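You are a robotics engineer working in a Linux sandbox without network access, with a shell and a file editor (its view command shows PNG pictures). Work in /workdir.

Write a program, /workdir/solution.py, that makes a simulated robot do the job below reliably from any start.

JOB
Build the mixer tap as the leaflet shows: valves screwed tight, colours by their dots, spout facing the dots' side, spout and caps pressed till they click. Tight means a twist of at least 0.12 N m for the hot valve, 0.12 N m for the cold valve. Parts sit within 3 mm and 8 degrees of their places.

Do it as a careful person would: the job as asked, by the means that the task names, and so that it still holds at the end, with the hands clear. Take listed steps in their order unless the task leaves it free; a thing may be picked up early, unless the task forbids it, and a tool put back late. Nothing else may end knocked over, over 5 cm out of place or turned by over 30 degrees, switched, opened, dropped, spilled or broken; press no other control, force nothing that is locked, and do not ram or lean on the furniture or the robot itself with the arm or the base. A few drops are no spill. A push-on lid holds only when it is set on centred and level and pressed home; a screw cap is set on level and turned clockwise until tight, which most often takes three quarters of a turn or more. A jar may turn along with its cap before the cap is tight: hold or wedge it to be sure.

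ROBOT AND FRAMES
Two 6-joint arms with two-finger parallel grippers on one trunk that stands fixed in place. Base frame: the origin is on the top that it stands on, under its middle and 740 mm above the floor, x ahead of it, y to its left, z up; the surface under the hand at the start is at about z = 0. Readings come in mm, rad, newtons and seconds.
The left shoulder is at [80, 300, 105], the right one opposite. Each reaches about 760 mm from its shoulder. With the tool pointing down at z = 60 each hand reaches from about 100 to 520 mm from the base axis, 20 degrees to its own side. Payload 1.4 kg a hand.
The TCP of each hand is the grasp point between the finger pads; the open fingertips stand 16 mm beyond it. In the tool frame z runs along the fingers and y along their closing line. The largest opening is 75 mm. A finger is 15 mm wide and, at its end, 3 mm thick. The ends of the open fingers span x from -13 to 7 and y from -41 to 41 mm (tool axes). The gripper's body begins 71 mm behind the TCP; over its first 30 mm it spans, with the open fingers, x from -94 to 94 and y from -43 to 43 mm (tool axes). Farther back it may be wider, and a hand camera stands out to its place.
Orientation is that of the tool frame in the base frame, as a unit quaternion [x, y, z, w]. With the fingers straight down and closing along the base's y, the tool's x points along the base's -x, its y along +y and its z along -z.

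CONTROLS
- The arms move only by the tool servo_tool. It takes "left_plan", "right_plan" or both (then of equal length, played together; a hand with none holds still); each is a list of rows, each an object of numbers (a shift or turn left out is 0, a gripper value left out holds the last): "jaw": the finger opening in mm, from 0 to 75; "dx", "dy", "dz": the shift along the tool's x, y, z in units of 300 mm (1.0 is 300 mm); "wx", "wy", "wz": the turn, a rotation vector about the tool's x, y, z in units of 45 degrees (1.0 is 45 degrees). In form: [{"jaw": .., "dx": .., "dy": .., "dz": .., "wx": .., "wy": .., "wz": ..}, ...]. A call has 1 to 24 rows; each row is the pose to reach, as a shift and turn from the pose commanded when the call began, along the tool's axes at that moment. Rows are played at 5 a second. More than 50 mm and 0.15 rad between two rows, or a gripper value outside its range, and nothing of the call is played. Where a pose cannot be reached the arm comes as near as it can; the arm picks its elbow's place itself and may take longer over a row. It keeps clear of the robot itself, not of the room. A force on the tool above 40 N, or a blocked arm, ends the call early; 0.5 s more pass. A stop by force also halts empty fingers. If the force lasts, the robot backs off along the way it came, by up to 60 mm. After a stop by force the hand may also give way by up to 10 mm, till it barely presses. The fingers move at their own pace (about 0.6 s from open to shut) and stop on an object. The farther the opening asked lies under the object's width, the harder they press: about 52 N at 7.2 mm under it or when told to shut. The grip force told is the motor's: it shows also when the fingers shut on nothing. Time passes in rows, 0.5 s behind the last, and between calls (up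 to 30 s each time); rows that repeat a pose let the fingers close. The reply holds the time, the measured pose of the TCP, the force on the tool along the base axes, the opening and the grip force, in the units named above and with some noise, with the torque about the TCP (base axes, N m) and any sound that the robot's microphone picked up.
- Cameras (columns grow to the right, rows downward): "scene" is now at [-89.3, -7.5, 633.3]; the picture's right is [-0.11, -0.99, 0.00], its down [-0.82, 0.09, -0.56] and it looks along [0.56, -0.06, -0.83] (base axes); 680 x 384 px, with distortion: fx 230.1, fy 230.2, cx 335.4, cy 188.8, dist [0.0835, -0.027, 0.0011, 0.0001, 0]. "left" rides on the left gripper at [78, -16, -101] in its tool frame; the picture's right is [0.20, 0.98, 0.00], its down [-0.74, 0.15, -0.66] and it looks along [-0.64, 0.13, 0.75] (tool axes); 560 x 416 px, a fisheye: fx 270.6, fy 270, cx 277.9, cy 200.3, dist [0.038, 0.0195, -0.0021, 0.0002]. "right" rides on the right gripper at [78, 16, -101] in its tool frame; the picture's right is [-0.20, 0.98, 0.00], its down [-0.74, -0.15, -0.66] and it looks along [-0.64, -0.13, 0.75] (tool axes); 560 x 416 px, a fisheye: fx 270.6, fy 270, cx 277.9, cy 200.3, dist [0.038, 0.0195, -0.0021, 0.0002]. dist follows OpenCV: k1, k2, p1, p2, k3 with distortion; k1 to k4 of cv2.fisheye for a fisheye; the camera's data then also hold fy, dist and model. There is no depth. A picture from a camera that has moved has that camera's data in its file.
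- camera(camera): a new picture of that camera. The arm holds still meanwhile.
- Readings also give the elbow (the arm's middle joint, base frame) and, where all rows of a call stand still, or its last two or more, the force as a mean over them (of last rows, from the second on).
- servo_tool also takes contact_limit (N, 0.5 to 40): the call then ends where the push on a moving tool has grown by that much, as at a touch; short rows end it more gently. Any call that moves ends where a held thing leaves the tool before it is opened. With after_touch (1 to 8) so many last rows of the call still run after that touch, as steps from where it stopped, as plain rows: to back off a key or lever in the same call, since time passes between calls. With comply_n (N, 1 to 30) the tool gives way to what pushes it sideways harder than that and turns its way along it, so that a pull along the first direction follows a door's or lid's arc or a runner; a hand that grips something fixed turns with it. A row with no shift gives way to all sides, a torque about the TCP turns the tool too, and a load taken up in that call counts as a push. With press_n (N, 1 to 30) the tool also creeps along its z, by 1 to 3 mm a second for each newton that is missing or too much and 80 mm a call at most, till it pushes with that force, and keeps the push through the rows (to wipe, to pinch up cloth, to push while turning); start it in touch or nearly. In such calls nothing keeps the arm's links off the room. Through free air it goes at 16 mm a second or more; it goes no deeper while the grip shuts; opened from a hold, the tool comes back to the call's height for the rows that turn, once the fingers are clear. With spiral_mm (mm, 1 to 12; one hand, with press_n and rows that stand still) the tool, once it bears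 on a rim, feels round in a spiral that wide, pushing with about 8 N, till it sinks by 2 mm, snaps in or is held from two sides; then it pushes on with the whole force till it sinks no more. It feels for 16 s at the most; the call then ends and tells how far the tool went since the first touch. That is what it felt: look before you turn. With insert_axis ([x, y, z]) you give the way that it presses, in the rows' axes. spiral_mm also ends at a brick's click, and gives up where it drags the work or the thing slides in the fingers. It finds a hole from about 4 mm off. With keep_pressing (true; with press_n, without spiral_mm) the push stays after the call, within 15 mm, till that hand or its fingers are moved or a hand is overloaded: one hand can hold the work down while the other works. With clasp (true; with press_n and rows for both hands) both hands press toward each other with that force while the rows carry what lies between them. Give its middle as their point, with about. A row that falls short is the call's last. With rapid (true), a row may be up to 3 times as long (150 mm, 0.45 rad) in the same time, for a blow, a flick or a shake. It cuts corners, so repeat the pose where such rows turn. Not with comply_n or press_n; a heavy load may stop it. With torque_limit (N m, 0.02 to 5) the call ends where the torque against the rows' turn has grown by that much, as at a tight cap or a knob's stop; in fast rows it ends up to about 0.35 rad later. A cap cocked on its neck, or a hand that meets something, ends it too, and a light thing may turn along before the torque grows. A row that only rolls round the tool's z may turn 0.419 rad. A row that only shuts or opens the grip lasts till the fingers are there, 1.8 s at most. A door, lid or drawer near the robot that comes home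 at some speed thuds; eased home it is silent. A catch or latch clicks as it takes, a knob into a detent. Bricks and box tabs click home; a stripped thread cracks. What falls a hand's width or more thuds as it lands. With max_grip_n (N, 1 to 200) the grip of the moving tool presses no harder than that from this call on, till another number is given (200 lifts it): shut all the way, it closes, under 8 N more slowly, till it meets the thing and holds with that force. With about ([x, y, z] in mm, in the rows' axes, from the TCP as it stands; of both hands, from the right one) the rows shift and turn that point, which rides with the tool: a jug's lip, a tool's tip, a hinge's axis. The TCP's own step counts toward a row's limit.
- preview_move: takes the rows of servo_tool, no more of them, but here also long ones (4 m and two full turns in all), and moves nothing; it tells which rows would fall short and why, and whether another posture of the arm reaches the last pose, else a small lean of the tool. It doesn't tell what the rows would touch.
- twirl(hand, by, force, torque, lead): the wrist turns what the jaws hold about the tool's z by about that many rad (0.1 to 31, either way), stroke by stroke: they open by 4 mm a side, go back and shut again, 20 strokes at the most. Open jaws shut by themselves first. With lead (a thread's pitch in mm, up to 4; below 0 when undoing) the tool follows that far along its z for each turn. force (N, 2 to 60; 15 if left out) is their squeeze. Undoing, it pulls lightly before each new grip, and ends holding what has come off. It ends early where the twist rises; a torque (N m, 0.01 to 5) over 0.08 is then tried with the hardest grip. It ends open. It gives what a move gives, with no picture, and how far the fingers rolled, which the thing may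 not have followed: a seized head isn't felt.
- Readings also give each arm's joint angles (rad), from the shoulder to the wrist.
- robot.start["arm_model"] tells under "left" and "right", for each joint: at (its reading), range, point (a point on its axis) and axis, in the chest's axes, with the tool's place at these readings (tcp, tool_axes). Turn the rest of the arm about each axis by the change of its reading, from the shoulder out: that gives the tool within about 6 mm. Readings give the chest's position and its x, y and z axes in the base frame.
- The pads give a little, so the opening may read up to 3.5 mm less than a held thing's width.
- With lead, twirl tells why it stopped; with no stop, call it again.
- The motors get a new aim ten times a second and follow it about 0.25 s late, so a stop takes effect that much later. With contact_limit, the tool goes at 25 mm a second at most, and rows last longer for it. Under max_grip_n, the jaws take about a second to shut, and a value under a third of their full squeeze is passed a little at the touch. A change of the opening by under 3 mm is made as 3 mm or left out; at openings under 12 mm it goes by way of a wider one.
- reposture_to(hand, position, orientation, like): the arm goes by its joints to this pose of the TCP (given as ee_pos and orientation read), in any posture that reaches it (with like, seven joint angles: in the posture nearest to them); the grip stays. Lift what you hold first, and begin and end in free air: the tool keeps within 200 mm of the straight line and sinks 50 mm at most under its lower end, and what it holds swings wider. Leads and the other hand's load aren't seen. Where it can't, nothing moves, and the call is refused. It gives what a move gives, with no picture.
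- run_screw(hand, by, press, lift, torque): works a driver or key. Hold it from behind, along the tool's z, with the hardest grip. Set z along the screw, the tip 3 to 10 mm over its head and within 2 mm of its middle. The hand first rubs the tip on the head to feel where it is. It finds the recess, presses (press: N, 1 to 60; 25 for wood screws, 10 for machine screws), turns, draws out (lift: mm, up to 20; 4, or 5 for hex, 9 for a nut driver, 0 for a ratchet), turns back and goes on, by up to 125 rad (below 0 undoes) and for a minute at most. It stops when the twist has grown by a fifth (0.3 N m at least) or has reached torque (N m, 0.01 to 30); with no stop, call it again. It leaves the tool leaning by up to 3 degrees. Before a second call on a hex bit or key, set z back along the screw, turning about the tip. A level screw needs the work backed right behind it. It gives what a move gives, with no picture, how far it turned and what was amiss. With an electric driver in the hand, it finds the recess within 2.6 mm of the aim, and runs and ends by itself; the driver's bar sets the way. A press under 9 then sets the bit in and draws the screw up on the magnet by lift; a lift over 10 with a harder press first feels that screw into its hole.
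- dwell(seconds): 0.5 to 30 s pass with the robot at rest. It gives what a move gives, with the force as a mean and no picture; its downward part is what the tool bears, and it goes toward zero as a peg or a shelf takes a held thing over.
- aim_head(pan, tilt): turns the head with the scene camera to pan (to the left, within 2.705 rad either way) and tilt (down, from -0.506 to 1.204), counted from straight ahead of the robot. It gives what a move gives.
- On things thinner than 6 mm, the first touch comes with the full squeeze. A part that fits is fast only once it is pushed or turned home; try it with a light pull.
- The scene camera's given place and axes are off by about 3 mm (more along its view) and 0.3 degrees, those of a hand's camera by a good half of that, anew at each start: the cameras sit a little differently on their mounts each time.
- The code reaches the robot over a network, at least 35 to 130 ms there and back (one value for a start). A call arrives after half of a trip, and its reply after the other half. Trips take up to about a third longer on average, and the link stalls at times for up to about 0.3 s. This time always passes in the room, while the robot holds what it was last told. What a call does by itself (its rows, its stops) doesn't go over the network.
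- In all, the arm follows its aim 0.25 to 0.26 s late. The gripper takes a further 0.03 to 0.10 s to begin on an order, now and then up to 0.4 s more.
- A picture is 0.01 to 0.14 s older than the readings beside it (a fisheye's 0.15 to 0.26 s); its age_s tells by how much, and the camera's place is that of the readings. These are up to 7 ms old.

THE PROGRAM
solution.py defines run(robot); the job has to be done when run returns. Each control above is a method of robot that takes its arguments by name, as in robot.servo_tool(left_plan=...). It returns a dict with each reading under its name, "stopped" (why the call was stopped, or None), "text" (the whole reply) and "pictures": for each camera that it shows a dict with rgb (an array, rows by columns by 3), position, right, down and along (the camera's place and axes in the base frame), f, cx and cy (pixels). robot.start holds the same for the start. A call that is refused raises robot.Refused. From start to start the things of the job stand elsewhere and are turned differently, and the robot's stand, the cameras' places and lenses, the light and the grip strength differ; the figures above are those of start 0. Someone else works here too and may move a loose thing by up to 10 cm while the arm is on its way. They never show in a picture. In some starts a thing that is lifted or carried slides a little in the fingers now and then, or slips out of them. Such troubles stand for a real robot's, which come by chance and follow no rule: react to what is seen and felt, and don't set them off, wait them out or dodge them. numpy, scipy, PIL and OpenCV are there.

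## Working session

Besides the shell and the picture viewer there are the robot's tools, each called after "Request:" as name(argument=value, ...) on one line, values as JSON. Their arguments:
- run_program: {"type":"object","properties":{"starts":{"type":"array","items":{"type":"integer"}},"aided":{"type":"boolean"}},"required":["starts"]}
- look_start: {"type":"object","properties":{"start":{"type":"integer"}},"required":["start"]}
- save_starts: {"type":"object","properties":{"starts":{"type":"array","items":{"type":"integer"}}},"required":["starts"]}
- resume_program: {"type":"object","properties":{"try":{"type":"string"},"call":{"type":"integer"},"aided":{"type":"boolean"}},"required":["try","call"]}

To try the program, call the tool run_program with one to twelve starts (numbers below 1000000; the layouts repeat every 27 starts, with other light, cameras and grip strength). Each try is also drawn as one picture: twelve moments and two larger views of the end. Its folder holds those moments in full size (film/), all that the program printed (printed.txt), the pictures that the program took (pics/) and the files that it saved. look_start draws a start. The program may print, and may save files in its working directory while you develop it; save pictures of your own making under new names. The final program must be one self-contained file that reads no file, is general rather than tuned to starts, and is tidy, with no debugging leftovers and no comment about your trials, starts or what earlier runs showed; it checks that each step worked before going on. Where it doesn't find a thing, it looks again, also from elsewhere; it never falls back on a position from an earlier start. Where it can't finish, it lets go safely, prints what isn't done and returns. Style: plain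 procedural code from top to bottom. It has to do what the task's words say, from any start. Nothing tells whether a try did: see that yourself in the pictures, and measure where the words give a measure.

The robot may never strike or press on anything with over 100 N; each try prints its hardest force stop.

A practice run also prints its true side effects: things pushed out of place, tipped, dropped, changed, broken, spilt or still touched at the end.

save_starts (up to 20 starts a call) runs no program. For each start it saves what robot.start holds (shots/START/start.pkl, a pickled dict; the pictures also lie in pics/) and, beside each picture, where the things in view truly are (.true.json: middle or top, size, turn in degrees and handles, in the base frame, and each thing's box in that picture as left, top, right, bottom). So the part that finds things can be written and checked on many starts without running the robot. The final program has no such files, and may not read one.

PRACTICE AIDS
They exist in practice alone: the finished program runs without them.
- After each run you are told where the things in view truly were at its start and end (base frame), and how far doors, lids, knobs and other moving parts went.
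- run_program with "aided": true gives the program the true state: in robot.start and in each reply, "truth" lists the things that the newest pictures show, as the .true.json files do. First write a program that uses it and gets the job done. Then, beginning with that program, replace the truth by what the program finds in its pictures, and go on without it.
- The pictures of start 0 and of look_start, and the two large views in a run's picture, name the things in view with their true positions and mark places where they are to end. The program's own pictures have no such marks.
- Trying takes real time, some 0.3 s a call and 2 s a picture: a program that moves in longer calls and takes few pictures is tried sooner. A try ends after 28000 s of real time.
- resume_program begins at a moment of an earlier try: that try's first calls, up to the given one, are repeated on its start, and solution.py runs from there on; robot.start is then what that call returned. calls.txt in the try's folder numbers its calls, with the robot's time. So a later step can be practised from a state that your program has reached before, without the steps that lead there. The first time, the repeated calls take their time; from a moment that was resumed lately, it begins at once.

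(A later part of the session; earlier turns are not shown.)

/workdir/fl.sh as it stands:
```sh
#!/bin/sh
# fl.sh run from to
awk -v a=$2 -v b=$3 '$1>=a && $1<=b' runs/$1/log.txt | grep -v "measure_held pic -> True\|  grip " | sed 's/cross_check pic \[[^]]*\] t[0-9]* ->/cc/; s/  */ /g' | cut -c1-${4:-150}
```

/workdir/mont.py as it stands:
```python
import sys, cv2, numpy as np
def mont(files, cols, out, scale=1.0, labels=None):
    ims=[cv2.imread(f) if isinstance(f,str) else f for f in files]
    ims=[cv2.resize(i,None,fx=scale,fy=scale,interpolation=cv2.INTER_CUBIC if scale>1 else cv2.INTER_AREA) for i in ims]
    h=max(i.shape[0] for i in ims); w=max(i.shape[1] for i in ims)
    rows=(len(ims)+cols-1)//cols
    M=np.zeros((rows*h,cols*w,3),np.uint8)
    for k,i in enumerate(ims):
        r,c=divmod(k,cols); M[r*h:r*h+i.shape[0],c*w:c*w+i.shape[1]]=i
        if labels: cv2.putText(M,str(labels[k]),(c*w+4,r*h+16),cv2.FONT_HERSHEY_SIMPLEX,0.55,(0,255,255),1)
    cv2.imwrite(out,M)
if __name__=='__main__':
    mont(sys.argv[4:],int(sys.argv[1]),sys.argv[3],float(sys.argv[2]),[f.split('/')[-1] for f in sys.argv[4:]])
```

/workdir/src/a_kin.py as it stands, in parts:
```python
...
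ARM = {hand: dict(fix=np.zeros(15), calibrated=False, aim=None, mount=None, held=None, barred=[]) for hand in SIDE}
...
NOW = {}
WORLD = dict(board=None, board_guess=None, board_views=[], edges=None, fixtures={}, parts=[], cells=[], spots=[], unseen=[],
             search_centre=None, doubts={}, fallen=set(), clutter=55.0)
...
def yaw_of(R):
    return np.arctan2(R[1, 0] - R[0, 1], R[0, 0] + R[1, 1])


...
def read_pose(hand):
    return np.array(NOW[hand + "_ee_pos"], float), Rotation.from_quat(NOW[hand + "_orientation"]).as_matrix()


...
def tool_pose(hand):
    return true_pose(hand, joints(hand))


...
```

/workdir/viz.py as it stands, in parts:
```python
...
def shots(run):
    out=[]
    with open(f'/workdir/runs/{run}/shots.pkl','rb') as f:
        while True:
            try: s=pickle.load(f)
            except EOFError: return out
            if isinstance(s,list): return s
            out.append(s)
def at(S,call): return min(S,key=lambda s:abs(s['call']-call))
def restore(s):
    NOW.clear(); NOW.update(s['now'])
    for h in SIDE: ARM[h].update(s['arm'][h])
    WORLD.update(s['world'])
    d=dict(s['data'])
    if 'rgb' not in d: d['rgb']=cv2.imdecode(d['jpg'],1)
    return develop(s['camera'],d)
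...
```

```bash
cd /workdir; sed -n '155,176p' runs/053_start8/calls.txt | cut -c1-330; awk '$1>=155 && $1<=190' runs/053_start8/log.txt | cut -c1-200; cat viz.py
```

```text
155 388.4 s camera
156 395.7 s servo_tool
157 401.2 s servo_tool
158 402.8 s servo_tool
159 404.1 s servo_tool
160 406.0 s servo_tool
161 412.6 s servo_tool
162 413.6 s servo_tool
163 419.4 s servo_tool
164 422.4 s servo_tool
165 422.6 s camera
166 424.1 s servo_tool
167 425.4 s servo_tool
168 426.7 s servo_tool
169 427.9 s servo_tool
170 429.2 s servo_tool
171 430.6 s servo_tool
172 432.1 s servo_tool
173 433.9 s servo_tool
174 440.3 s servo_tool
175 443.8 s servo_tool
176 449.4 s servo_tool
 155     observe oth -> sd 0.7 b0.5 foot [ 0.7 -0.5 45. ] t0.5 y-89.9 [-44.9  -2.4 126. ] y-91 t0
 155    feed -> True 
 160   put_in_place -> None 
 160   turn_by  spout [ 384.5 -240.    43. ] t0 [ 384.5 -240.    47. ] t0 1.57
 160    take_again  spout [ 384.5 -240.    43. ] t0 [ 384.5 -240.    47. ] t0 1.57
 170     lower left [ 319.1 -169.2  154.2] t94 6 [-0.3  1.   0.1] 8 -> True at [ 318.7 -169.2  154.6] F [-1.1  2.3 -0.4] w 38.0
 171     grip 0.0 at [ 319.7 -169.4  152.7] F [-1.   1.8 -0.5] w 0.0
 173    take_again -> None 
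 173   turn_by -> 0.00 
 173   turn_by  spout [ 384.5 -240.    43. ] t0 [ 384.5 -240.    47. ] t0 1.57
 173    take_again  spout [ 384.5 -240.    43. ] t0 [ 384.5 -240.    47. ] t0 1.57
 184     lower right [ 315.1 -175.5  158.5] t134 6 [-0.7  0.2  0.7] 8 -> True at [ 314.8 -175.7  158.1] F [0.5 1.2 0.9] w 37.6
 185     grip 0.0 at [ 314.8 -176.2  158.6] F [1.1 2.4 0.9] w 0.0
 187    take_again -> None 
 187   turn_by -> 0.00 
 187   turn_by  spout [ 384.5 -240.    43. ] t0 [ 384.5 -240.    47. ] t0 1.57
 187    take_again  spout [ 384.5 -240.    43. ] t0 [ 384.5 -240.    47. ] t0 1.57
from off import *
from mont import mont
def shots(run):
    out=[]
    with open(f'/workdir/runs/{run}/shots.pkl','rb') as f:
        while True:
            try: s=pickle.load(f)
            except EOFError: return out
            if isinstance(s,list): return s
            out.append(s)
def at(S,call): return min(S,key=lambda s:abs(s['call']-call))
def restore(s):
    NOW.clear(); NOW.update(s['now'])
    for h in SIDE: ARM[h].update(s['arm'][h])
    WORLD.update(s['world'])
    d=dict(s['data'])
    if 'rgb' not in d: d['rgb']=cv2.imdecode(d['jpg'],1)
    return develop(s['camera'],d)
def all_truth(S):
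    return list({(t['name'],tuple(t['centre'])):t for s in S for t in s['now'].get('truth',[])}.values())
def crop(pic,centre,half=40,scale=5,marks=(),gain=1.0):
    u,v=project(pic,centre); k=scale
    M=np.array([[k,0,-k*(u-half)],[0,k,-k*(v-half)]],float)
    im=cv2.warpAffine(np.clip(pic['rgb'][...,::-1]*gain,0,255).astype(np.uint8),M,(int(2*half*k),int(2*half*k)),flags=cv2.INTER_CUBIC)
    for uv,col in marks:
        for p in uv: cv2.circle(im,(int(round((M[0,0]*p[0]+M[0,2])*4)),int(round((M[1,1]*p[1]+M[1,2])*4))),4,col,-1,cv2.LINE_AA,2)
    return im
```

View /workdir/runs/053_start8/film.png

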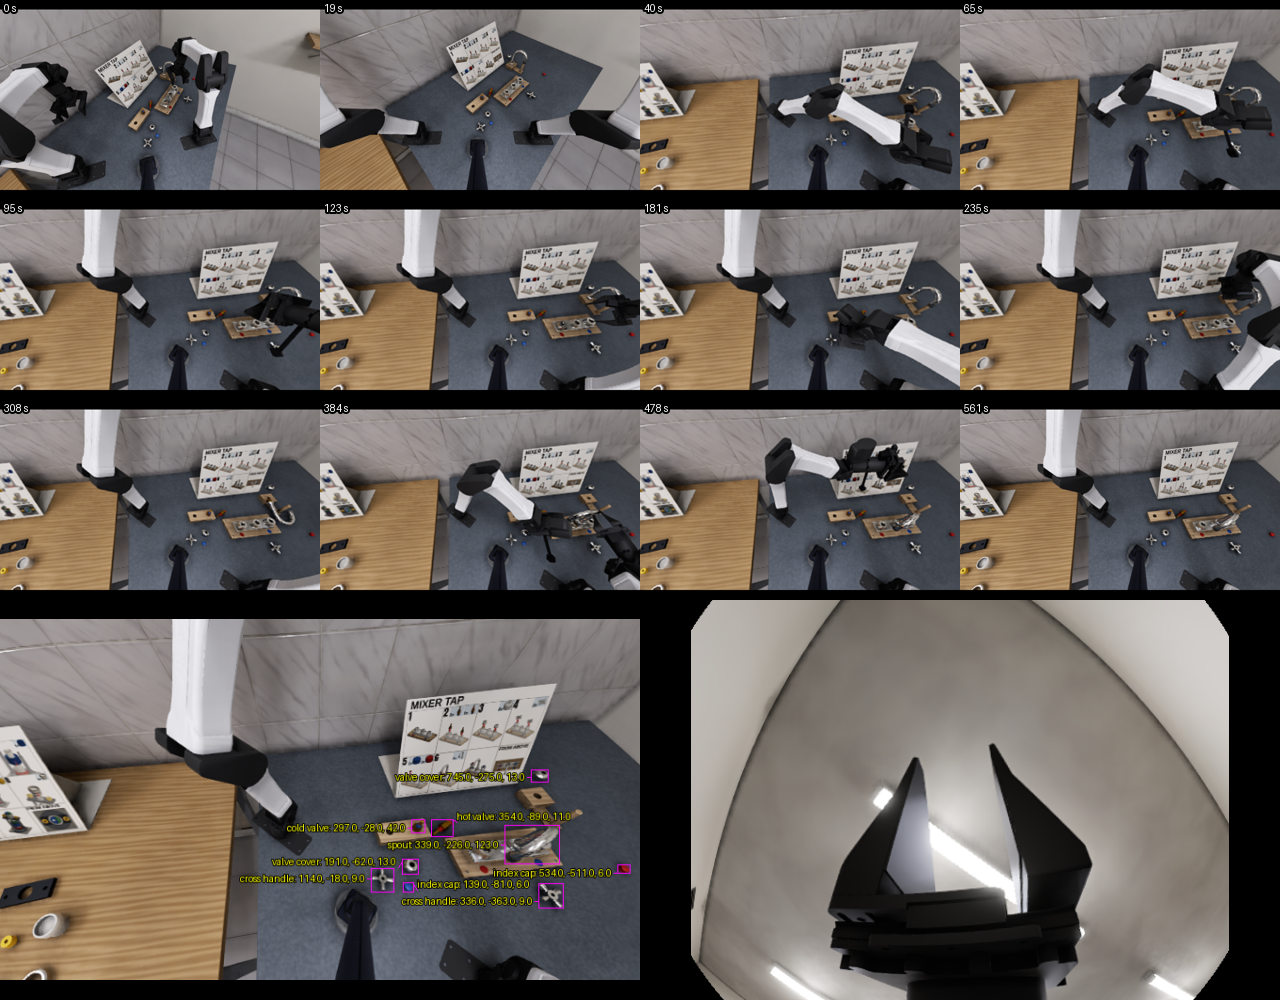

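```bash
cd /workdir; cat > tt.py <<'E'
import sys
from viz import *
run=sys.argv[1]; name=sys.argv[2]; a,b=int(sys.argv[3]),int(sys.argv[4])
for s in shots(run):
    if a<=s['call']<=b:
        print(s['call'],s['camera'],[(t['centre'],t.get('turn'),t.get('tilt')) for t in s['now'].get('truth',[]) if name in t['name']])
E
python3 tt.py 053_start8 spout 150 239; python3 - <<'E'
from viz import *
S=shots('053_start8'); s=at(S,155); print([t for t in s['now']['truth'] if 'spout' in t['name']]); restore(s); print(yaw_of(WORLD['board'][1])*57.3)
E
grep -n "SOUND\|STOP" runs/053_start8/log.txt; cat runs/053_start8/printed.txt | tail -20
```

```text
154 right [([351.0, -210.0, 126.0], None, 0)]
155 left [([351.0, -210.0, 126.0], None, 0)]
165 left [([342.0, -219.0, 123.0], None, 2)]
178 right [([341.0, -221.0, 123.0], None, 2)]
192 left [([339.0, -226.0, 123.0], None, 2)]
204 left [([339.0, -226.0, 123.0], None, 2)]
217 right [([339.0, -226.0, 123.0], None, 2)]
228 right [([339.0, -226.0, 123.0], None, 2)]
[{'name': 'spout', 'centre': [351.0, -210.0, 126.0], 'size': [32.0, 118.0, 161.0], 'yaw': -136.0, 'tilt': 0, 'foot_top_z': [45.0, 207.0]}]
-44.93350091593498
False
```

```bash
cd /workdir; ./fl.sh 053_start12 112 262 165
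```

```text
 112 feed -> False 
 113 put_in_place -> None 
 116 look_at [ 556.1 -218.5 0. ] 240 330 -> pic 
 116 plan_for [ spout [ 631. -166.1 22.6] t79] None -> [ spout [ 631. -166.1 22.6] t79, plan right drag s2.2 g1.3 tool [ 606.9 -242.6 62.5] lean 20 y_z -0.30 shift [
 116 drag spout [ 631. -166.1 22.6] t79 plan right drag s2.2 g1.3 tool [ 606.9 -242.6 62.5] lean 20 y_z -0.30 shift [-84.9 84.9 0. ]
 118 refit pic spout [ 631. -166.1 22.6] t79 -> True 
 127 lower right [ 608.7 -245. 60.1] t160 -> False at [ 611.2 -245. 61.4] F [ 4.8 -0.5 3.5] w 0.0
 128 PRESS 4 at [ 613.4 -244.3 56.1] F [2.2 0.1 2.4] w 0.0 []
 129 PRESS 4 at [ 592. -231.6 40.1] F [-1.3 -2.4 -0.6] w 0.0 []
 131 drag -> None 
 131 inspect spout [ 630.1 -167.2 21.4] t80
 133 look_at [ 577.2 -236.6 24.2] 150 240 spout [ 630.1 -167.2 21.4] t80 -> pic 
 133 inspect -> None 
 133 plan_for [ spout [ 613.3 -143.5 11.4] t93] None -> [ spout [ 613.3 -143.5 11.4] t93, plan right w18 j32 s-6.6 tool [ 591.4 -211.3 17.6] lean 35] 
 133 pick_up spout [ 613.3 -143.5 11.4] t93 plan right w18 j32 s-6.6 tool [ 591.4 -211.3 17.6] lean 35
 135 refit pic spout [ 613.3 -143.5 11.4] t93 -> True 
 142 lower right [ 594.2 -212.7 22.7] t144 6 [-0.4 -0.5 0.8] 8 -> True at [ 595.5 -213. 22.3] F [-4.5 -0.3 0. ] w 32.4
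 146 measure_held -> True shift [ 1.5 1. -0.8] turn [-1.5 -0.9 -0. ]
 146 pick_up -> True 
 146 put_in_place right None False
 146 feed right [ 0. 0. 43.] t0
 151 observe own -> None b0.5 foot [-0.8 -1.2 67.8] t1.1 y89.7 [ 41.8 -4.7 153. ] y92 t1
 153 watch -> True eye [-220. -71. 265.]
 154 observe oth -> sd 1.3 b0.4 foot [-0.5 -5.2 70.3] t1.5 y92.0 [ 42.5 -5.5 153. ] y92 t1
 156 watch -> True eye [-125. 179. 207.]
 157 observe oth -> sd 0.6 b0.6 foot [-2.4 -6.1 72.1] t1.8 y92.2 [ 42.5 -5.5 153. ] y92 t1
 159 observe own -> sd 0.5 b0.5 foot [ 0.1 -0.4 67.5] t0.7 y89.7 [ 45.3 -4. 149. ] y90 t0
 160 observe oth -> sd 0.5 b0.6 foot [ 0.3 -0.5 67.8] t0.7 y89.7 [ 45.3 -4. 149. ] y90 t0
 165 lower right [ 380.1 -243.6 125.7] t119 -> True at [ 380. -244. 125.9] F [ 0.8 -1.1 -2. ] w 18.0
 171 lower right [ 380.2 -243.6 110.7] t119 3 -> True at [ 380.6 -243.5 111.3] F [-0.5 -0.1 -0.1] w 18.0
 173 observe own -> sd 0.6 b0.4 foot [ 0.6 0.4 44.9] t0.5 y90.0 [ 43.9 -1.2 127. ] y90 t0
 174 observe oth -> sd 0.5 b0.6 foot [ 0.6 0.5 44.8] t0.4 y90.1 [ 43.9 -1.2 127. ] y90 t0
 174 feed -> True 
 178 put_in_place -> None 
 178 turn_by spout [ 383. -238. 43.] t0 [ 383. -238. 47.] t0 -1.57
 178 take_again spout [ 383. -238. 43.] t0 [ 383. -238. 47.] t0 -1.57
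 190 lower left [ 377.3 -234. 114.5] t120 6 [-0.8 0.2 0.5] 8 -> True at [ 377.6 -234.3 114.9] F [-1.5 3.5 0.4] w 43.9
 191 take_again -> plan left w18 j44 s-0.9 tool [ 375.7 -236. 112.9] lean 59 
 197 turn_by -> -1.57 
 198 off_seat pic spout [ 383. -238. 43.] t0 -> [-3.83, 0.012, 0.3] 
 198 press_again spout [ 383. -238. 43.] t0 1.50
 198 take_again spout [ 383. -238. 43.] t0 [ 383. -238. 44.5] t0
 207 lower left [ 383.5 -231.8 111.7] t120 6 [0.2 0.8 0.5] 8 -> True at [ 385.2 -231.5 109.6] F [ 2.1 -2. 0.4] w 44.4
 208 take_again -> plan left w18 j44 s-0.9 tool [ 385. -230.7 110.4] lean 59 
 208 press_home left spout [ 383. -238. 43.] t0
 208 face_front left spout [ 383. -238. 43.] t0
 210 watch -> True eye [ -20. -140. 301.]
 211 off_seat pic spout [ 383. -238. 43.] t0 [0.40, 0.40, 2] 1.20 [-0.3 -0.2 -0.2 -0.1 -0.1 0. 0.1 0.1 0.2 0.2 0.3] -> [-0.33, 0.028, 0.4] 
 214 watch -> True eye [ -7. -258. 166.]
 215 off_seat pic spout [ 383. -238. 43.] t0 [0.40, 0.40, 2] 1.20 [-0.3 -0.2 -0.2 -0.1 -0.1 0. 0.1 0.1 0.2 0.2 0.3] -> [-0.29, 0.051, 0.6] 
 217 watch -> True eye [ -22. -186. 337.]
 218 off_seat pic spout [ 383. -238. 43.] t0 [0.40, 0.40, 2] 1.20 [-0.3 -0.2 -0.2 -0.1 -0.1 0. 0.1 0.1 0.2 0.2 0.3] -> [-0.24, -0.113, 0.4] 
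 221 watch -> True eye [ -15. -264. 191.]
 222 off_seat pic spout [ 383. -238. 43.] t0 [0.40, 0.40, 2] 1.20 [-0.3 -0.2 -0.2 -0.1 -0.1 0. 0.1 0.1 0.2 0.2 0.3] -> [-0.50, -0.013, 0.7] 
 224 face_front -> None ['[ 8. -47.3 143. ] y0 t2']
 225 push at [ 387.1 -236.5 125.5] F [-3.4 6.7 4.8] w 18.2 turn [-2.2 0.1 -1. ]
 226 push at [ 386.4 -235.8 125.7] F [ 3. -2. 7.7] w 18.2 turn [-2.8 -0.4 -1.1]
 227 push at [ 386.8 -236. 125.4] F [-5.3 5.9 3.7] w 18.2 turn [-2.6 -0.6 -1.1]
 228 push at [ 385.8 -234.6 125.1] F [ 3.5 -1.7 8.7] w 18.2 turn [-3.8 -1.5 -1.3]
 229 push at [ 386.7 -235.3 124.7] F [-3.5 6.3 5. ] w 18.2 turn [-3.9 -1.4 -1.5]
 230 push at [ 385.8 -234.4 123.7] F [ 3.5 -0.5 11.8] w 18.2 turn [-4.9 -2.1 -1.8]
 231 push at [ 386.7 -235. 123.8] F [ 1.7 -1. 10.5] w 18.2 turn [-5.2 -2. -2.1]
 232 push at [ 386.4 -235.5 123.5] F [ 2.9 1.2 13.2] w 18.2 turn [-5.5 -1.8 -2.2]
 233 push at [ 386.7 -235.2 122.2] F [ 1.9 2.5 16.1] w 18.2 turn [-6.2 -1.8 -2.5]
 234 push at [ 386.7 -235.7 122. ] F [ 2. 3.7 16.2] w 18.2 turn [-6.4 -1.5 -2.8]
 235 push at [ 386.3 -235.5 120.9] F [ 0.2 5.3 18.2] w 18.2 turn [-7.1 -1.4 -3. ]
 236 push at [ 386.1 -235.2 120. ] F [ 0.3 5.4 19.3] w 18.2 turn [-7.7 -1.2 -3.3]
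 237 push at [ 385.6 -234.7 119.4] F [-1.7 8. 18.2] w 18.2 turn [-8.6 -1.2 -3.6]
 238 push at [ 385. -233.2 117.3] F [-1.2 5. 19.6] w 18.2 turn [-9.8 -1.3 -4.1]
 239 push at [ 384.1 -233.3 115.5] F [-0.1 7.1 22.2] w 18.2 turn [-10.5 -1.3 -4.5]
 240 push at [ 383.6 -232.8 114.3] F [-1.7 6.9 22.2] w 18.2 turn [-11.5 -1.8 -4.7]
 241 push at [ 383.1 -232.1 111. ] F [-0.7 4.7 23.9] w 18.2 turn [-12.6 -2.2 -5.2]
 242 push at [ 383.5 -232.3 108.5] F [-2.6 8.1 22.6] w 18.2 turn [-13.2 -2.4 -5.4]
 243 push at [ 382.9 -231.6 107.7] F [ 0.2 5. 27.5] w 18.2 turn [-14.7 -3.1 -5.8]
 244 push at [ 383.5 -231.9 106.9] F [-4.2 8.2 26.2] w 18.2 turn [-15.2 -3.2 -6. ]
 245 push at [ 382.7 -230.8 106. ] F [-0.4 5.1 30.5] w 18.2 turn [-16.8 -4. -6.2]
 246 push at [ 382.8 -231.2 105.5] F [-3.9 8.5 29.9] w 18.2 turn [-17.7 -4.1 -6.4]
 247 push at [ 382.4 -230.7 105.3] F [ 1.3 4. 33.5] w 18.2 turn [-19.1 -4.8 -6.7]
 248 push at [ 382.8 -231.6 104.7] F [-4.1 10. 31.9] w 18.2 turn [-19.4 -4.6 -7. ]
 249 push at [ 382.4 -230.3 104.4] F [ 0.8 1.9 34.2] w 18.2 turn [-21. -5.6 -7.2]
 250 push at [ 382.8 -231.4 103.4] F [-5.2 11.6 35.1] w 18.2 turn [-21.5 -5.3 -7.5]
 251 push at [ 382.2 -229.8 102.7] F [-7.7 9. 34.1] w 18.2 turn [-23.2 -6.3 -7.8]
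 252 push at [ 380.9 -229.2 102.6] F [ 0.1 1.8 37.9] w 18.2 turn [-24.8 -7.5 -8.2]
 253 STOP stopped in row 2 (left hand): the force on the tool passed its limit at 40 N (the readings are from after the stop); the commanded pose is now the measured
 253 push at [ 383.3 -240.4 123.9] F [-2.8 4.9 6.1] w 18.2 turn 
 254 push at [ 385.3 -238.9 125.4] F [-2.8 3.7 3.3] w 18.2 turn [ 0.2 -1. 0.7]
 254 press_home -> None at [ 385.3 -238.9 125.4] F [-2.8 3.7 3.3] w 18.2
 256 SOUND heard: thud, thud
 256 press_again -> None 
 257 off_seat pic spout [ 383. -238. 43.] t0 -> None 
 262 look_at [ 358.1 -262.6 123. ] 150 220 spout [ 383. -238. 43.] t0 -> pic 
 262 off_seat pic spout [ 383. -238. 43.] t0 -> None 
```

View /workdir/runs/053_start12/film.png

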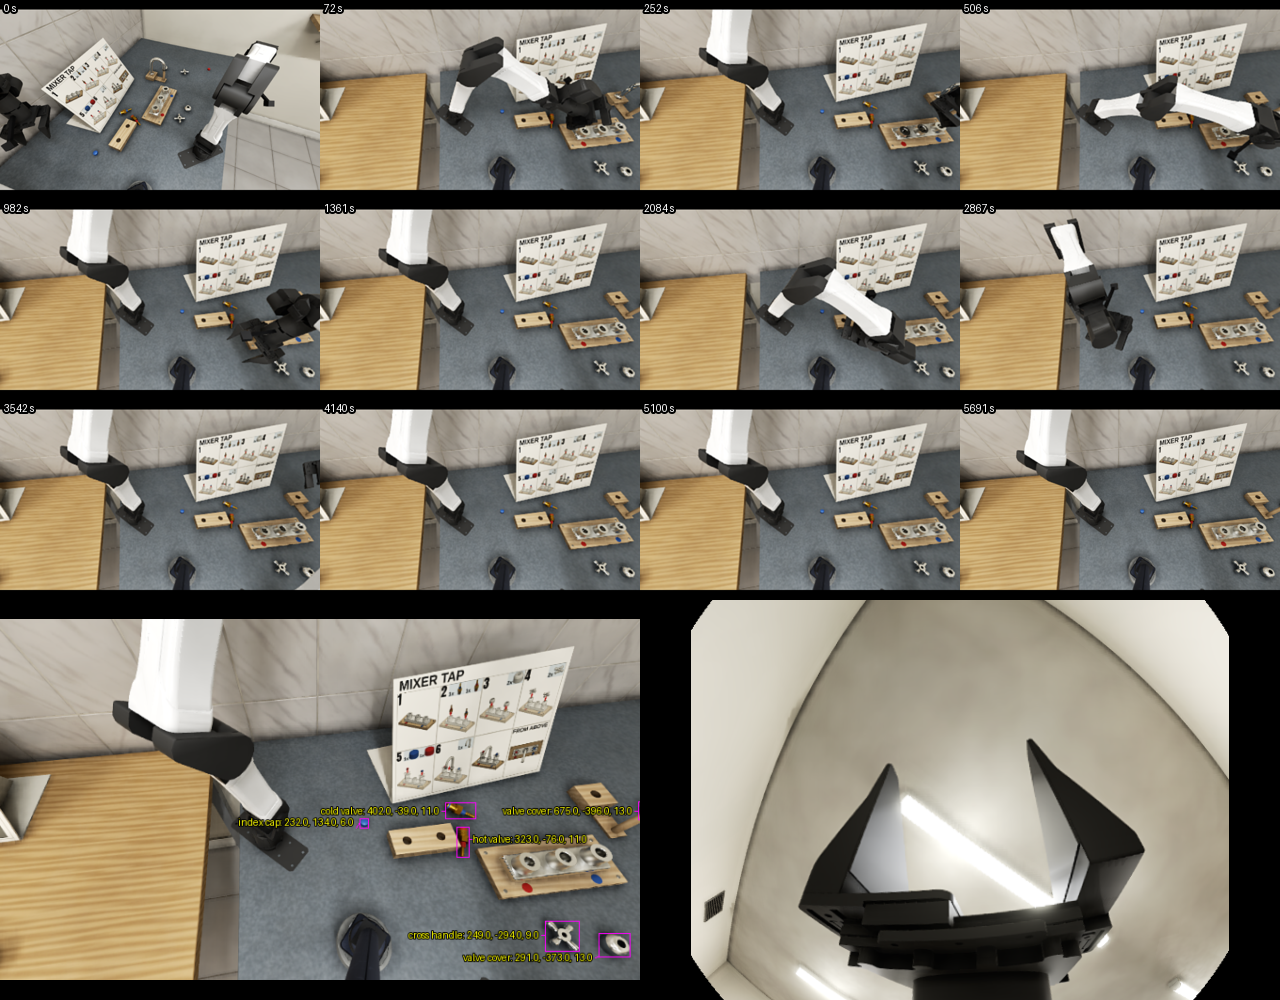

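```bash
cd /workdir; python3 - <<'E'
from viz import *
np.set_printoptions(precision=1,suppress=True)
S=shots('053_start12')
for s in S:
    if 197<=s['call']<=230:
        restore(s); 
        print(s['call'],s['camera'],tool_pose('left')[0],read_pose('left')[0],ARM['left']['aim'] and ARM['left']['aim'][0],np.round(NOW['left_joint angles'],2).tolist(),NOW['left_ft_force'],[(t['centre'],t['yaw'],t['tilt']) for t in s['now'].get('truth',[]) if 'spout' in t['name']])
E
sed -n '206,226p' runs/053_start12/calls.txt; cat src/a_kin.py
```

```text
198 left [ 396.2 -186.8  132.9] [ 386.9 -195.1  142.1] [ 387.1 -195.9  144.9] [0.82, 0.86, 0.0, 0.79, 0.74, 0.78, -0.6] [4.0, -3.1, 0.5] [([350.0, -273.0, 123.0], -44.0, 2)]
200 left [ 394.9 -192.5  134.6] [ 385.5 -200.6  144. ] [ 385.8 -201.2  142.2] [0.82, 0.85, 0.0, 0.83, 0.68, 0.75, -0.61] [-1.8, 2.3, -1.2] [([350.0, -273.0, 123.0], -44.0, 2)]
211 right [ 383.8 -231.9  110.3] [ 373.8 -240.3  120.2] [ 373.6 -240.2  121.6] [0.88, 0.97, 0.0, 0.72, 0.62, 0.79, -0.54] [2.7, -2.0, 1.4] [([351.0, -273.0, 123.0], -46.0, 2)]
215 right [ 385.7 -231.8  110.6] [ 375.7 -240.1  120.2] [ 374.  -240.2  119.9] [0.88, 1.01, 0.0, 0.62, 0.7, 0.77, -0.57] [-1.7, 2.7, 0.2] [([350.0, -272.0, 123.0], -48.0, 3)]
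218 right [ 388.3 -234.7  112.4] [ 378.2 -242.6  121.6] [ 375.9 -239.9  119.6] [0.87, 1.12, 0.0, 0.4, 0.83, 0.73, -0.64] [-2.0, 2.0, 0.4] [([347.0, -269.0, 123.0], -51.0, 2)]
222 right [ 386.9 -236.2  125.4] [ 376.7 -244.4  135.8] [ 377.9 -242.7  122.7] [0.88, 0.92, 0.0, 0.78, 0.53, 0.79, -0.5] [2.7, 0.3, 9.5] [([355.0, -277.0, 143.0], -46.0, 2)]
206 534.3 s servo_tool
207 535.6 s servo_tool
208 537.0 s servo_tool
209 542.6 s servo_tool
210 546.3 s servo_tool
211 546.4 s camera
212 549.7 s servo_tool
213 555.6 s servo_tool
214 559.0 s servo_tool
215 559.1 s camera
216 561.2 s servo_tool
217 566.3 s servo_tool
218 566.4 s camera
219 569.6 s servo_tool
220 575.5 s servo_tool
221 576.3 s servo_tool
222 576.5 s camera
223 583.9 s servo_tool
224 585.1 s servo_tool
225 586.1 s servo_tool
226 587.1 s servo_tool
"""Builds the mixer tap: valves, covers, cross handles, caps, spout. Lengths in mm, angles in rad."""
import cv2
import numpy as np
from scipy.optimize import least_squares
from scipy.spatial.transform import Rotation

UP = np.array([0.0, 0.0, 1.0])
FLAT = np.array([1.0, 1.0, 0.0])
SIDE = {"left": 1.0, "right": -1.0}
OTHER = {"left": "right", "right": "left"}

# Per hand: calibration, commanded pose, camera mount, the part it holds and postures it could not get to.
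ARM = {hand: dict(fix=np.zeros(15), calibrated=False, aim=None, mount=None, held=None, barred=[]) for hand in SIDE}
# The robot, its newest readings, and what is known of the table.
NOW = {}
WORLD = dict(board=None, board_guess=None, board_views=[], edges=None, fixtures={}, parts=[], cells=[], spots=[], unseen=[],
             search_centre=None, doubts={}, fallen=set(), clutter=55.0)


# ------------------------------------------------------------------ geometry

def unit(v):
    v = np.asarray(v, float)
    return v / (np.linalg.norm(v, axis=-1, keepdims=True) + 1e-12)


def length(v):
    return np.linalg.norm(v, axis=-1)


def rot(axis, angle):
    """Rotation matrices about a coordinate axis."""
    angle = np.asarray(angle, float)
    i, j = (axis + 1) % 3, (axis + 2) % 3
    R = np.zeros(angle.shape + (3, 3))
    R[..., axis, axis] = 1
    R[..., i, i] = R[..., j, j] = np.cos(angle)
    R[..., j, i] = np.sin(angle)
    R[..., i, j] = -np.sin(angle)
    return R


def turn(vector):
    return Rotation.from_rotvec(vector).as_matrix()


def turn_vector(R):
    return Rotation.from_matrix(R).as_rotvec()


def turn_onto(a, b):
    """The shortest rotation that takes direction a onto direction b."""
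    axis = np.cross(unit(a), unit(b))
    return turn(unit(axis + 1e-9) * np.arctan2(length(axis), unit(a) @ unit(b)))


def yaw_of(R):
    return np.arctan2(R[1, 0] - R[0, 1], R[0, 0] + R[1, 1])


def tilt_of(R):
    return np.arccos(np.clip(R[2, 2], -1, 1))


def tool_axes(yaw, pitch):
    """Fingers down, then leaned toward the heading yaw by pitch; they close across that heading."""
    return rot(2, yaw) @ rot(1, -np.asarray(pitch)) @ np.diag([-1.0, 1.0, -1.0])


def chain(a, b):
    """Poses are (position, axes). Returns pose b, given in the frame of pose a, in a's outer frame."""
    return a[0] + (a[1] @ b[0][..., None])[..., 0], a[1] @ b[1]


def inverse(a):
    R = np.swapaxes(a[1], -1, -2)
    return -(R @ a[0][..., None])[..., 0], R


def shifted(pose, shift):
    return pose[0] + shift, pose[1]


def swung(pose, pivot, angles):
    """A pose turned about the upright line through a pivot."""
    turns = rot(2, angles)
    return chain((pivot - turns @ pivot, turns), pose)


# ------------------------------------------------------------------ arm kinematics

UPPER, FORE, FORE_BEND, WRIST, HAND, CRANK = 264.0, 252.24, 0.2402, 73.9, 166.4, 43.8
JOINT_LOW = np.array([-2.583, -1.536, 0.035, -1.536, 0.035, -2.059])
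JOINT_HIGH = np.array([3.019, 2.059, 3.054, 1.536, 3.107, 2.059])
HOME = np.array([0.0, 0.43, 1.27, np.pi - 1.7, np.pi / 2, 0.0])


def arm_foot(hand):
    return np.array([60.0, 300.0 * SIDE[hand], 0.0])


def forward(hand, q):
    """The tool pose as the motors read it, and the points along the arm."""
    s = SIDE[hand]
    swing = rot(2, -s * q[..., 0])
    shoulder = arm_foot(hand) + 105 * UP + 20 * swing[..., 0]
    elbow = shoulder + UPPER * (swing @ rot(1, q[..., 1]))[..., 2]
    wrist = elbow + FORE * (swing @ rot(1, q[..., 1] + q[..., 2] - FORE_BEND))[..., 2]
    link = swing @ rot(1, q[..., 1] + q[..., 2] + q[..., 3])
    knuckle = wrist + WRIST * link[..., 2]
    R = link @ rot(0, -s * (q[..., 4] - np.pi / 2)) @ rot(2, -s * q[..., 5])
    return (knuckle + HAND * R[..., 2] + CRANK * R[..., 0], R), (shoulder, elbow, wrist, knuckle, link)


def backward(hand, pose):
    """Joint angles for a pose, and how far the elbow is from being stretched out."""
    s = SIDE[hand]
    p, R = pose
    c = p - HAND * R[..., 2] - CRANK * R[..., 0] - arm_foot(hand) - 105 * UP
    swing = np.arctan2(c[..., 1], c[..., 0])
    M = rot(2, -swing) @ R
    pitch = np.arctan2(M[..., 0, 2], M[..., 2, 2]) % (2 * np.pi)
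    out = np.hypot(c[..., 0], c[..., 1]) - 20 - WRIST * np.sin(pitch)
    high = c[..., 2] - WRIST * np.cos(pitch)
    cosine = (out ** 2 + high ** 2 - UPPER ** 2 - FORE ** 2) / (2 * UPPER * FORE)
    bend = np.arccos(np.clip(cosine, -1, 1))
    lift = np.arctan2(out, high) - np.arctan2(FORE * np.sin(bend), UPPER + FORE * np.cos(bend))
    q = [-s * swing, lift, bend + FORE_BEND, pitch - lift - bend - FORE_BEND,
         np.pi / 2 + s * np.arcsin(np.clip(M[..., 1, 2], -1, 1)), -s * np.arctan2(M[..., 1, 0], M[..., 1, 1])]
    return np.stack(q, -1), np.where(cosine > 1, 1 - cosine, bend / 2) - 0.04


def true_pose(hand, q, fix=None):
    """Where the tool really is at these joint readings. fix: joint offsets, arm shift, camera shift and turn."""
    fix = ARM[hand]["fix"] if fix is None else fix
    return shifted(forward(hand, q + fix[:6])[0], fix[6:9])


def joints_for(hand, pose):
    """Joint readings that put the real tool at a pose, and the room left to the nearest limit."""
    fix = ARM[hand]["fix"]
    real, slack = backward(hand, shifted(pose, -fix[6:9]))
    q = real - fix[:6]
    return q, np.minimum(joint_room(hand, q), slack)


def joint_room(hand, q):
    real = q + ARM[hand]["fix"][:6]
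    room = np.minimum(np.minimum(q, real) - JOINT_LOW, JOINT_HIGH - np.maximum(q, real)).min(-1) - 0.01
    return np.minimum(room, (q[..., 2] - FORE_BEND) / 2 - 0.04)


def true_camera(hand, q, fix=None):
    fix = ARM[hand]["fix"] if fix is None else fix
    return chain(chain(true_pose(hand, q, fix), ARM[hand]["mount"]), (fix[9:12], turn(fix[12:15])))


def read_pose(hand):
    return np.array(NOW[hand + "_ee_pos"], float), Rotation.from_quat(NOW[hand + "_orientation"]).as_matrix()


def joints(hand):
    """The joint readings, reckoned from the tool's pose where that agrees, since it is read more finely."""
    q, coarse = backward(hand, read_pose(hand))[0], np.delete(NOW[hand + "_joint angles"], 2)
    return q if np.abs(q - coarse).max() < 0.1 else coarse


def tool_pose(hand):
    return true_pose(hand, joints(hand))


def opening(hand):
    return NOW[hand + "_grip_width"]
```

```bash
cd /workdir; ./fl.sh 053_start3 190 800 190 | grep -v "look_at\|inspect ->" | head -60; python3 tt.py 053_start3 spout 190 1072 | awk '{k=$3 $4 $5 $7; if (k!=p && NF>3) print; p=k}'
```

```text
 191 measure_held -> True shift [0.5 0.3 2.7] turn [ 0.2 -1.3 0.1]
 191 pick_up -> True 
 191 put_in_place right None False
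 191 feed right [ 0. 0. 43.] t0
 192 DROP spout [258.2 -8.6 77.6]
 194 feed -> False 
 195 put_in_place -> None 
 267 plan_for [ spout [270.8 119.9 71.3] t110] None -> [None, None] 
 267 inspect spout [270.8 119.9 71.3] t110
 285 inspect spout [151.9 57.7 27. ] t100
 308 plan_for [ spout [ 50.2 -76.3 85.5] t95] None -> [ spout [ 50.2 -76.3 85.5] t95, plan right w18 j44 s-1.2 tool [ 0.1 -119.7 87.8] lean 34] 
 308 pick_up spout [ 50.2 -76.3 85.5] t95 plan right w18 j44 s-1.2 tool [ 0.1 -119.7 87.8] lean 34
 310 refit pic spout [ 50.2 -76.3 85.5] t95 -> False 
 310 pick_up -> False 
 316 inspect spout [165.6 89.2 18.2] t94
 321 plan_for [ spout [273.2 124.1 10.6] t93] None -> [None, None] 
 321 inspect spout [273.2 124.1 10.6] t93
 356 inspect spout [277.1 240.9 12.9] t90
 497 plan_for [ spout [-336.2 104.9 26. ] t99] None -> [ spout [-336.2 104.9 26. ] t99, plan left drag s3.4 g1.8 tool [-397.9 66.5 39.1] lean 8 y_z -0.14 shift [115.9 31.1 0. ]] 
 497 drag spout [-336.2 104.9 26. ] t99 plan left drag s3.4 g1.8 tool [-397.9 66.5 39.1] lean 8 y_z -0.14 shift [115.9 31.1 0. ]
 504 refit pic spout [-336.2 104.9 26. ] t99 -> False 
 504 drag -> None 
 695 plan_for [ spout [274.4 131.2 65.6] t108] None -> [ spout [274.4 131.2 65.6] t108, plan left drag s0.2 g0.3 tool [224.7 181.2 67.6] lean 5 y_z -0.09 shift [-17.3 -10. 0. ]] 
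 695 drag spout [274.4 131.2 65.6] t108 plan left drag s0.2 g0.3 tool [224.7 181.2 67.6] lean 5 y_z -0.09 shift [-17.3 -10. 0. ]
 698 refit pic spout [274.4 131.2 65.6] t108 -> True 
 705 lower left [218.9 181.3 64.6] t174 -> False at [219.4 178.6 65.9] F [-1.7 1.4 18.7] w 0.0
 706 PRESS 4 at [214. 189.7 67.6] F [-1.4 1.8 0.6] w 0.0 []
 707 PRESS 4 at [196.5 182.7 58.2] F [ 1.3 -1.4 1.2] w 0.0 []
 709 drag -> None 
 709 inspect spout [257. 121.2 65.6] t108
 712 plan_for [ spout [260.9 133.4 68. ] t121] None -> [None, None] 
 712 inspect spout [260.9 133.4 68. ] t121
 716 plan_for [ spout [283.1 138.6 19.1] t97] None -> [None, None] 
 716 inspect spout [283.1 138.6 19.1] t97
 718 plan_for [ spout [287.4 107.3 39.2] t105] None -> [None, None] 
 718 inspect spout [287.4 107.3 39.2] t105
 732 plan_for [ spout [245.9 107.4 16.7] t93] None -> [None, None] 
 732 inspect spout [245.9 107.4 16.7] t93
 749 inspect spout [162.7 50. 24.3] t97
 767 inspect spout [130.9 45.9 20.3] t94
 770 plan_for [ spout [283.2 145.1 20.4] t90] None -> [ spout [283.2 145.1 20.4] t90, plan left drag s-0.6 g0.5 tool [219.7 194.8 45.2] lean 26 y_z -0.37 shift [ 60. 103.9 0. ]] 
 770 drag spout [283.2 145.1 20.4] t90 plan left drag s-0.6 g0.5 tool [219.7 194.8 45.2] lean 26 y_z -0.37 shift [ 60. 103.9 0. ]
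 773 refit pic spout [283.2 145.1 20.4] t90 -> True 
 779 lower left [229. 194.6 46.3] t153 -> True at [228.6 194.8 46.8] F [-9.6 8. 26.7] w 0.0
 780 PRESS 4 at [229. 194.8 49.5] F [-2.5 1.6 3.7] w 0.0 []
 781 PRESS 4 at [231.7 199.5 49.4] F [-3.9 -3. 3.2] w 0.0 []
 782 PRESS 4 at [244.6 225. 44.7] F [-1.1 -0.2 -0.5] w 0.0 []
 783 PRESS 4 at [253.1 242.8 28.3] F [-4.2 1. 12.3] w 0.0 []
 785 drag -> None 
 785 inspect spout [292.3 144.4 21.7] t90
 789 plan_for [ spout [277.1 105.4 46.5] t94] None -> [ spout [277.1 105.4 46.5] t94, plan left drag s-0.9 g0.1 tool [234.2 168.6 66.1] lean 19 y_z -0.17 shift [-10. 17.3 0. ]] 
 789 drag spout [277.1 105.4 46.5] t94 plan left drag s-0.9 g0.1 tool [234.2 168.6 66.1] lean 19 y_z -0.17 shift [-10. 17.3 0. ]
 791 refit pic spout [277.1 105.4 46.5] t94 -> True 
 798 STOP stopped in row 2 (left hand): the force on the tool passed its limit at 48 N (the readings are from after the stop); the commanded pose is now the measured one 
 798 lower left [235.7 168.9 62.5] t161 -> False at [233.4 166.8 71.1] F [-0.3 3. 16.1] w 9.8
 799 PRESS 4 at [234.7 167.3 72. ] F [-1.2 0.8 5.7] w 0.0 ['stops so far: 1, the hardest at 48 N']
 800 PRESS 4 at [224. 184.2 70.2] F [ 0.8 -1.1 1.3] w 0.0 ['stops so far: 1, the hardest at 48 N']
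191 right [([187.0, -35.0, 114.0], None, 1)]
197 right [([180.0, 164.0, 38.0], None, 113)]
712 left [([178.0, 166.0, 37.0], None, 113)]
787 left [([177.0, 166.0, 37.0], None, 112)]
804 left [([169.0, 171.0, 34.0], None, 109)]
871 left [([168.0, 175.0, 32.0], None, 106)]
900 left [([167.0, 178.0, 31.0], None, 106)]
916 left [([169.0, 178.0, 31.0], None, 106)]
932 left [([167.0, 181.0, 31.0], None, 106)]
1070 left [([166.0, 180.0, 31.0], None, 106)]
```

View /workdir/runs/053_start3/film.png

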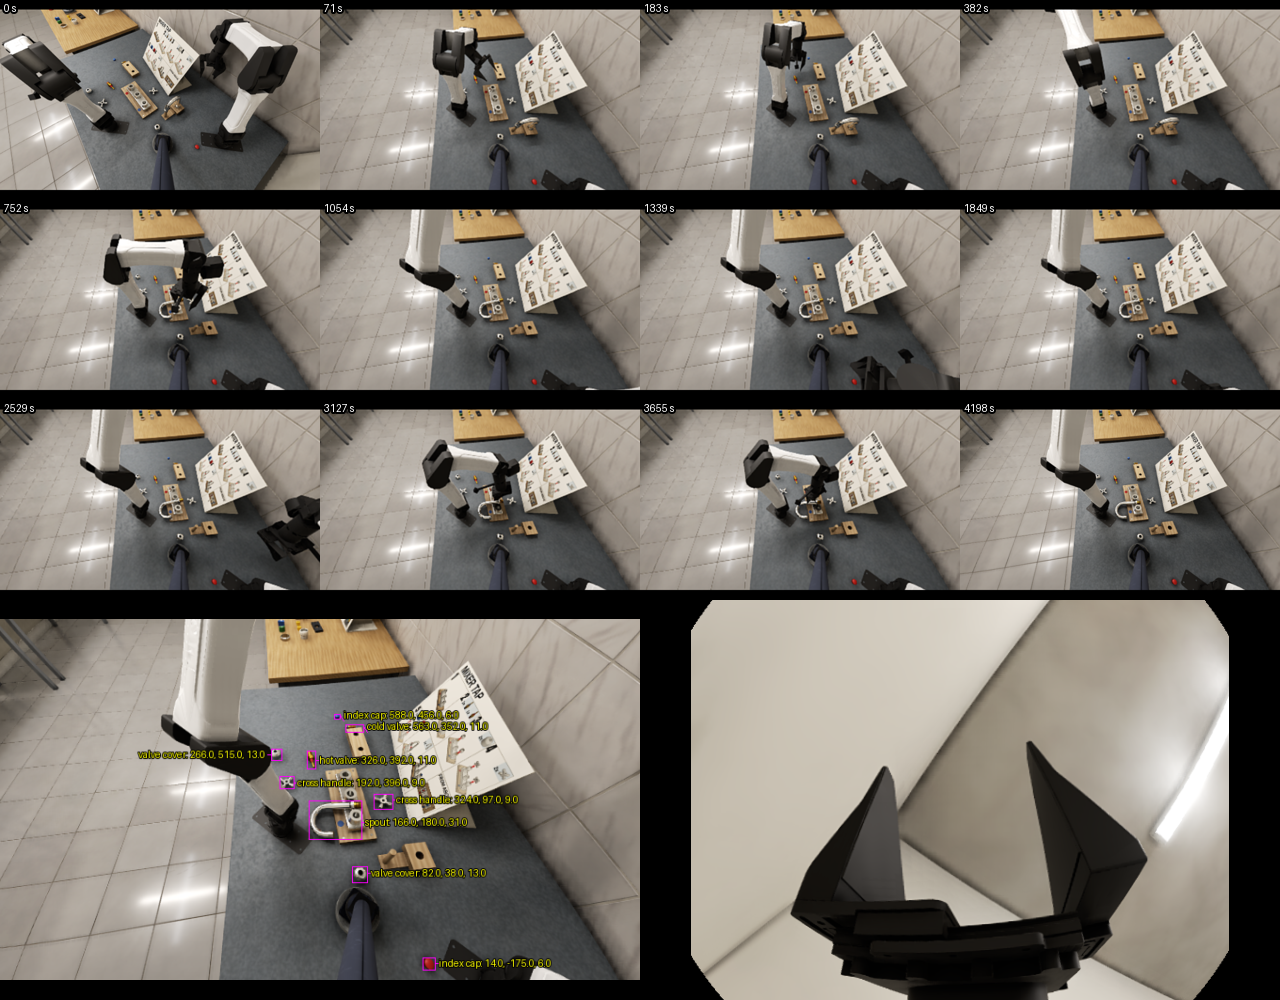

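```bash
cd /workdir; for r in 044 045 046 047 048 049 050 051 052; do python3 summ.py $r | tr '|' '\n' | awk '/start/{s=$1} /feed!|pick_up!|put_down!|thud|FAILED/{print s, substr($0,1,150)}'; done
```

```text
044_start3  249:va-co L~ o L reach@307 screw_down!307 screw_down!307 FAILED
044_start4  68:va-ho R~ o L refit!100 pick_up!100 o L h? miss@131 z0.08 
044_start4  215:va-co R~ pick_up!218 R drag@218 p4 p4 p4 p4 p4 o2 R~ o L miss@295 z0.08 
044_start4  546:ca-ho L pick_up!560 o L pick_up!574 o L drag@577 reach@578 refit!580 o L drag@582 reach@583 reach@586 o L drag@590 reach@591 reach@592 reach@593 
044_start10  403:co-co R miss@451 miss@479 miss@504 miss@524 miss@545 miss@565 miss@587 miss@611 miss@632 feed!634 miss@659 miss@678 miss@698 miss@718 miss@742 mi
044_start10  1157:ha-co L refit!1160 pick_up!1160 o L refit!1170 pick_up!1170 o L drag@1175 o L drag@1187 o L drag@1199 o L refit!1216 pick_up!1216 o L refit!1226
044_start11  334:ha-ho L refit!336 pick_up!336 L w z-0.6/1 
044_start11  384:ha-co L pick_up!386 L STOP@397(the held thing left th) pick_up!398 o L w z-0.6/0 
044_start11  544:sp-No R STOP@560(the held thing left th) feed!560 feed!562 o27 reach@637 reach@638 reach@639 reach@640 reach@641 reach@642 reach@643 reach@644 re
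044_start12  291:va-co R w miss@324 feed!328 o R w miss@376 miss@394 z-0.5 
044_start12  476:co-ho R STOP@486(the held thing left th) pick_up!487 R z-1.0 
044_start13  263:co-ho L STOP@277(the held thing left th) feed!277 feed!279 L z-0.6 
048_start5 048_start5 o31 thud o4 thud o4 thud o4 thud o4 thud o4 thud o4 calls 358 cpu 108 
048_start7 048_start7 o2 thud o4 thud o4 thud o4 refit!165 pick_up!165 o8 thud reach@242 o4 calls 253 cpu 86 
048_start9 048_start9 o20 reach@147 reach@149 reach@151 reach@153 pick_up!154 reach@155 reach@157 reach@159 refit!164 pick_up!164 thud thud o x3 thud o8 thud thu
048_start14 048_start14 o4 thud o4 thud o4 thud thud, thud o x3 o8 held@230 thud o4 thud o4 calls 279 cpu 79 
048_start15 048_start15 o8 thud o8 STOP@153(the force on the tool ) held@153 pick_up!155 thud thud o8 thud o4 h? thud o8 calls 304 cpu 84 
048_start17 048_start17 o15 thud o4 thud o8 thud o4 calls 278 cpu 80 
050_start5  147:va-ho L~ o L w miss@206 feed!210 o L STOP@242(the held thing left th) feed!242 o L z0.50 
050_start14  177:va-co L pick_up!179 L~ o R z0.48 
050_start14  376:ha-ho L STOP@391(the held thing left th) feed!391 L w miss@428 z-0.2/-1 
050_start14  458:ha-co o L drag@463 p4 p4 p4 o L pick_up!493 L drag@493 p4 p4 p4 p4 p4 o L held@528 STOP@529(the force on the tool ) pick_up!531 R drag@531 refit!
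050_start17  450:ha-co L STOP@464(the held thing left th) feed!464 o L w z-0.4/-2 
050_start18  123:va-ho L~ pick_up!137 o L~ o L z0.20 
050_start18  521:ca-ho L pick_up!524 L drag@524 p4 p4 p4 o L held@556 w snap F16 z-1.3 
050_start21  473:co-ho L refit!478 pick_up!478 L z-0.3 
050_start21  622:ha-co R reach@631 held@631 pick_up!633 o L miss@673 miss@693 miss@714 z-1.6/-2 
051_start3  178:va-ho L feed!196 o L z-0.0 
051_start3  555:ha-co L refit!557 pick_up!557 o2 L drag@561 p4 p4 p4 o L w z-0.0/-2 
051_start4  128:va-ho R~ o L w h? h? miss@192 h? w feed!199 o L w screw_down!261 o z4.74 o z-0.4 screw_down!268 o z1.33 screw_down!273 o z1.51 screw_down!278 o z
051_start11  200:va-co L w miss@233 feed!237 o13 x2 o2 x o x4 o x o x2 o2 x o x o x2 o4 x o x2 o x o x o2 x o x3 o33 x4 o x o x2 o2 x4 o x2 o x2 o x2 o2 x o2 x o2
051_start23  105:va-ho L~ o L w miss@161 feed!165 o L w w c? z0.51 
051_start23  270:va-co L STOP@274(the force on the tool ) pick_up!276 o L~ o L w miss@336 feed!340 o L w z0.53 
051_start24  80:va-ho L~ pick_up!94 o L~ STOP@112(the held thing left th) put_down!112 o L~ h? o L w z0.03 
051_start24  392:co-ho L STOP@407(the held thing left th) thud feed!407 L z-0.4 
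051_start24  458:co-co o17 NOPLAN o2 NOPLAN x o9 NOPLAN o4 R refit!585 pick_up!585 NOPLAN 
051_start24  585:sp-No-Tr R w miss@620 miss@639 NOPLAN o31 NOPLAN o6 NOPLAN o4 x2 o2 NOPLAN o7 x o11 x o9 NOPLAN o2 NOPLAN o4 NOPLAN o2 x2 o2 NOPLAN x o3 x4 o NOP
051_start25  440:ha-co L refit!442 pick_up!442 R drag@442 R drag@447 p4 p4 p4 p4 p4 p4 p4 o R w z-0.6/-1 
051_start26  195:va-ho L~ o L w miss@248 feed!252 o L w z0.02 
051_start27  312:co-co L refit!314 pick_up!314 L z-0.4 
051_start27  409:ha-co L drag@409 p4 p4 p4 o L drag@426 p4 p4 p4 p4 p4 p4 o L pick_up!458 o L h? h? w w h? w c? STOP@500(the force on the tool ) h? c? miss@503 h?
051_start37  493:ha-co L drag@493 reach@494 L drag@497 refit!499 o L drag@504 L drag@509 refit!511 o L drag@516 L drag@521 p4 p4 p4 o2 L pick_up!548 R z-0.0/-1 
051_start46  76:va-ho L~ o L w miss@134 feed!138 o L o L o L w w c? miss@248 z0.30 
051_start46  428:co-ho L STOP@444(the held thing left th) feed!444 L z-1.3 
052_start0  410:ha-co L drag@410 refit!413 o L drag@415 p4 p4 p4 p4 p4 p4 o L pick_up!443 o L drag@445 p4 p4 p4 p4 p4 p4 p4 o L w z-0.7/-0 
052_start0  618:sp-No R STOP@634(the held thing left th) thud, thud feed!634 o28 x o NOPLAN x o18 x o8 x o40 x o6 NOPLAN o3 x2 o25 x o10 x o4 NOPLAN o42 x o7 NOP
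052_start1  88:va-ho L~ o L w miss@148 feed!152 o L w miss@205 feed!209 o L w z0.17 
052_start2  70:va-ho L~ o L w miss@129 miss@148 feed!152 o L w miss@202 feed!206 o L w z0.09 
052_start2  410:co-ho L STOP@421(the held thing left th) pick_up!422 L z-0.9 
052_start6  181:va-co L drag@181 p4 p4 p4 p4 p4 p4 o L~ o L held@231 pick_up!234 o L~ o L z0.13 
052_start6  522:ca-ho L w c? w c? feed!545 feed!551 snap F17 z-1.0 
052_start8  108:va-ho R STOP@119(the force on the tool ) held@119 pick_up!122 o R~ o R z-0.1 
052_start10  679:ca-ho L refit!684 pick_up!684 L w w snap F24 z-2.7 
052_start11  171:va-co L w miss@209 feed!213 o L w z0.26 
052_start11  358:co-co L refit!360 pick_up!360 L z-0.6 
052_start11  447:ha-co L STOP@458(the held thing left th) feed!461 o2 L z-0.4/-1 
052_start12  275:co-ho R refit!277 pick_up!277 R z-1.0 
052_start13  283:va-co L~ STOP@297(the held thing left th) put_down!297 o L z0.19 
052_start13  375:co-ho L STOP@390(the held thing left th) feed!390 L z-1.0 
052_start13  537:ha-co L drag@537 p4 p4 p4 p4 p4 p4 o L refit!557 pick_up!557 o L refit!563 pick_up!563 o L refit!569 pick_up!569 o L refit!575 pick_up!575 o L re
052_start13  741:ca-co L refit!744 pick_up!744 L pick_up!746 L w snap F19 z-2.5 
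052_start24  600:sp-No R STOP@616(the held thing left th) feed!616 o6 NOPLAN o NOPLAN o NOPLAN o NOPLAN o NOPLAN o NOPLAN o NOPLAN o NOPLAN o NOPLAN o NOPLAN o NO
052_start43  192:va-co L~ STOP@204(the force on the tool ) STOP@205(the held thing left th) pick_up!206 o R~ STOP@225(the held thing left th) put_down!225 o R w w
```

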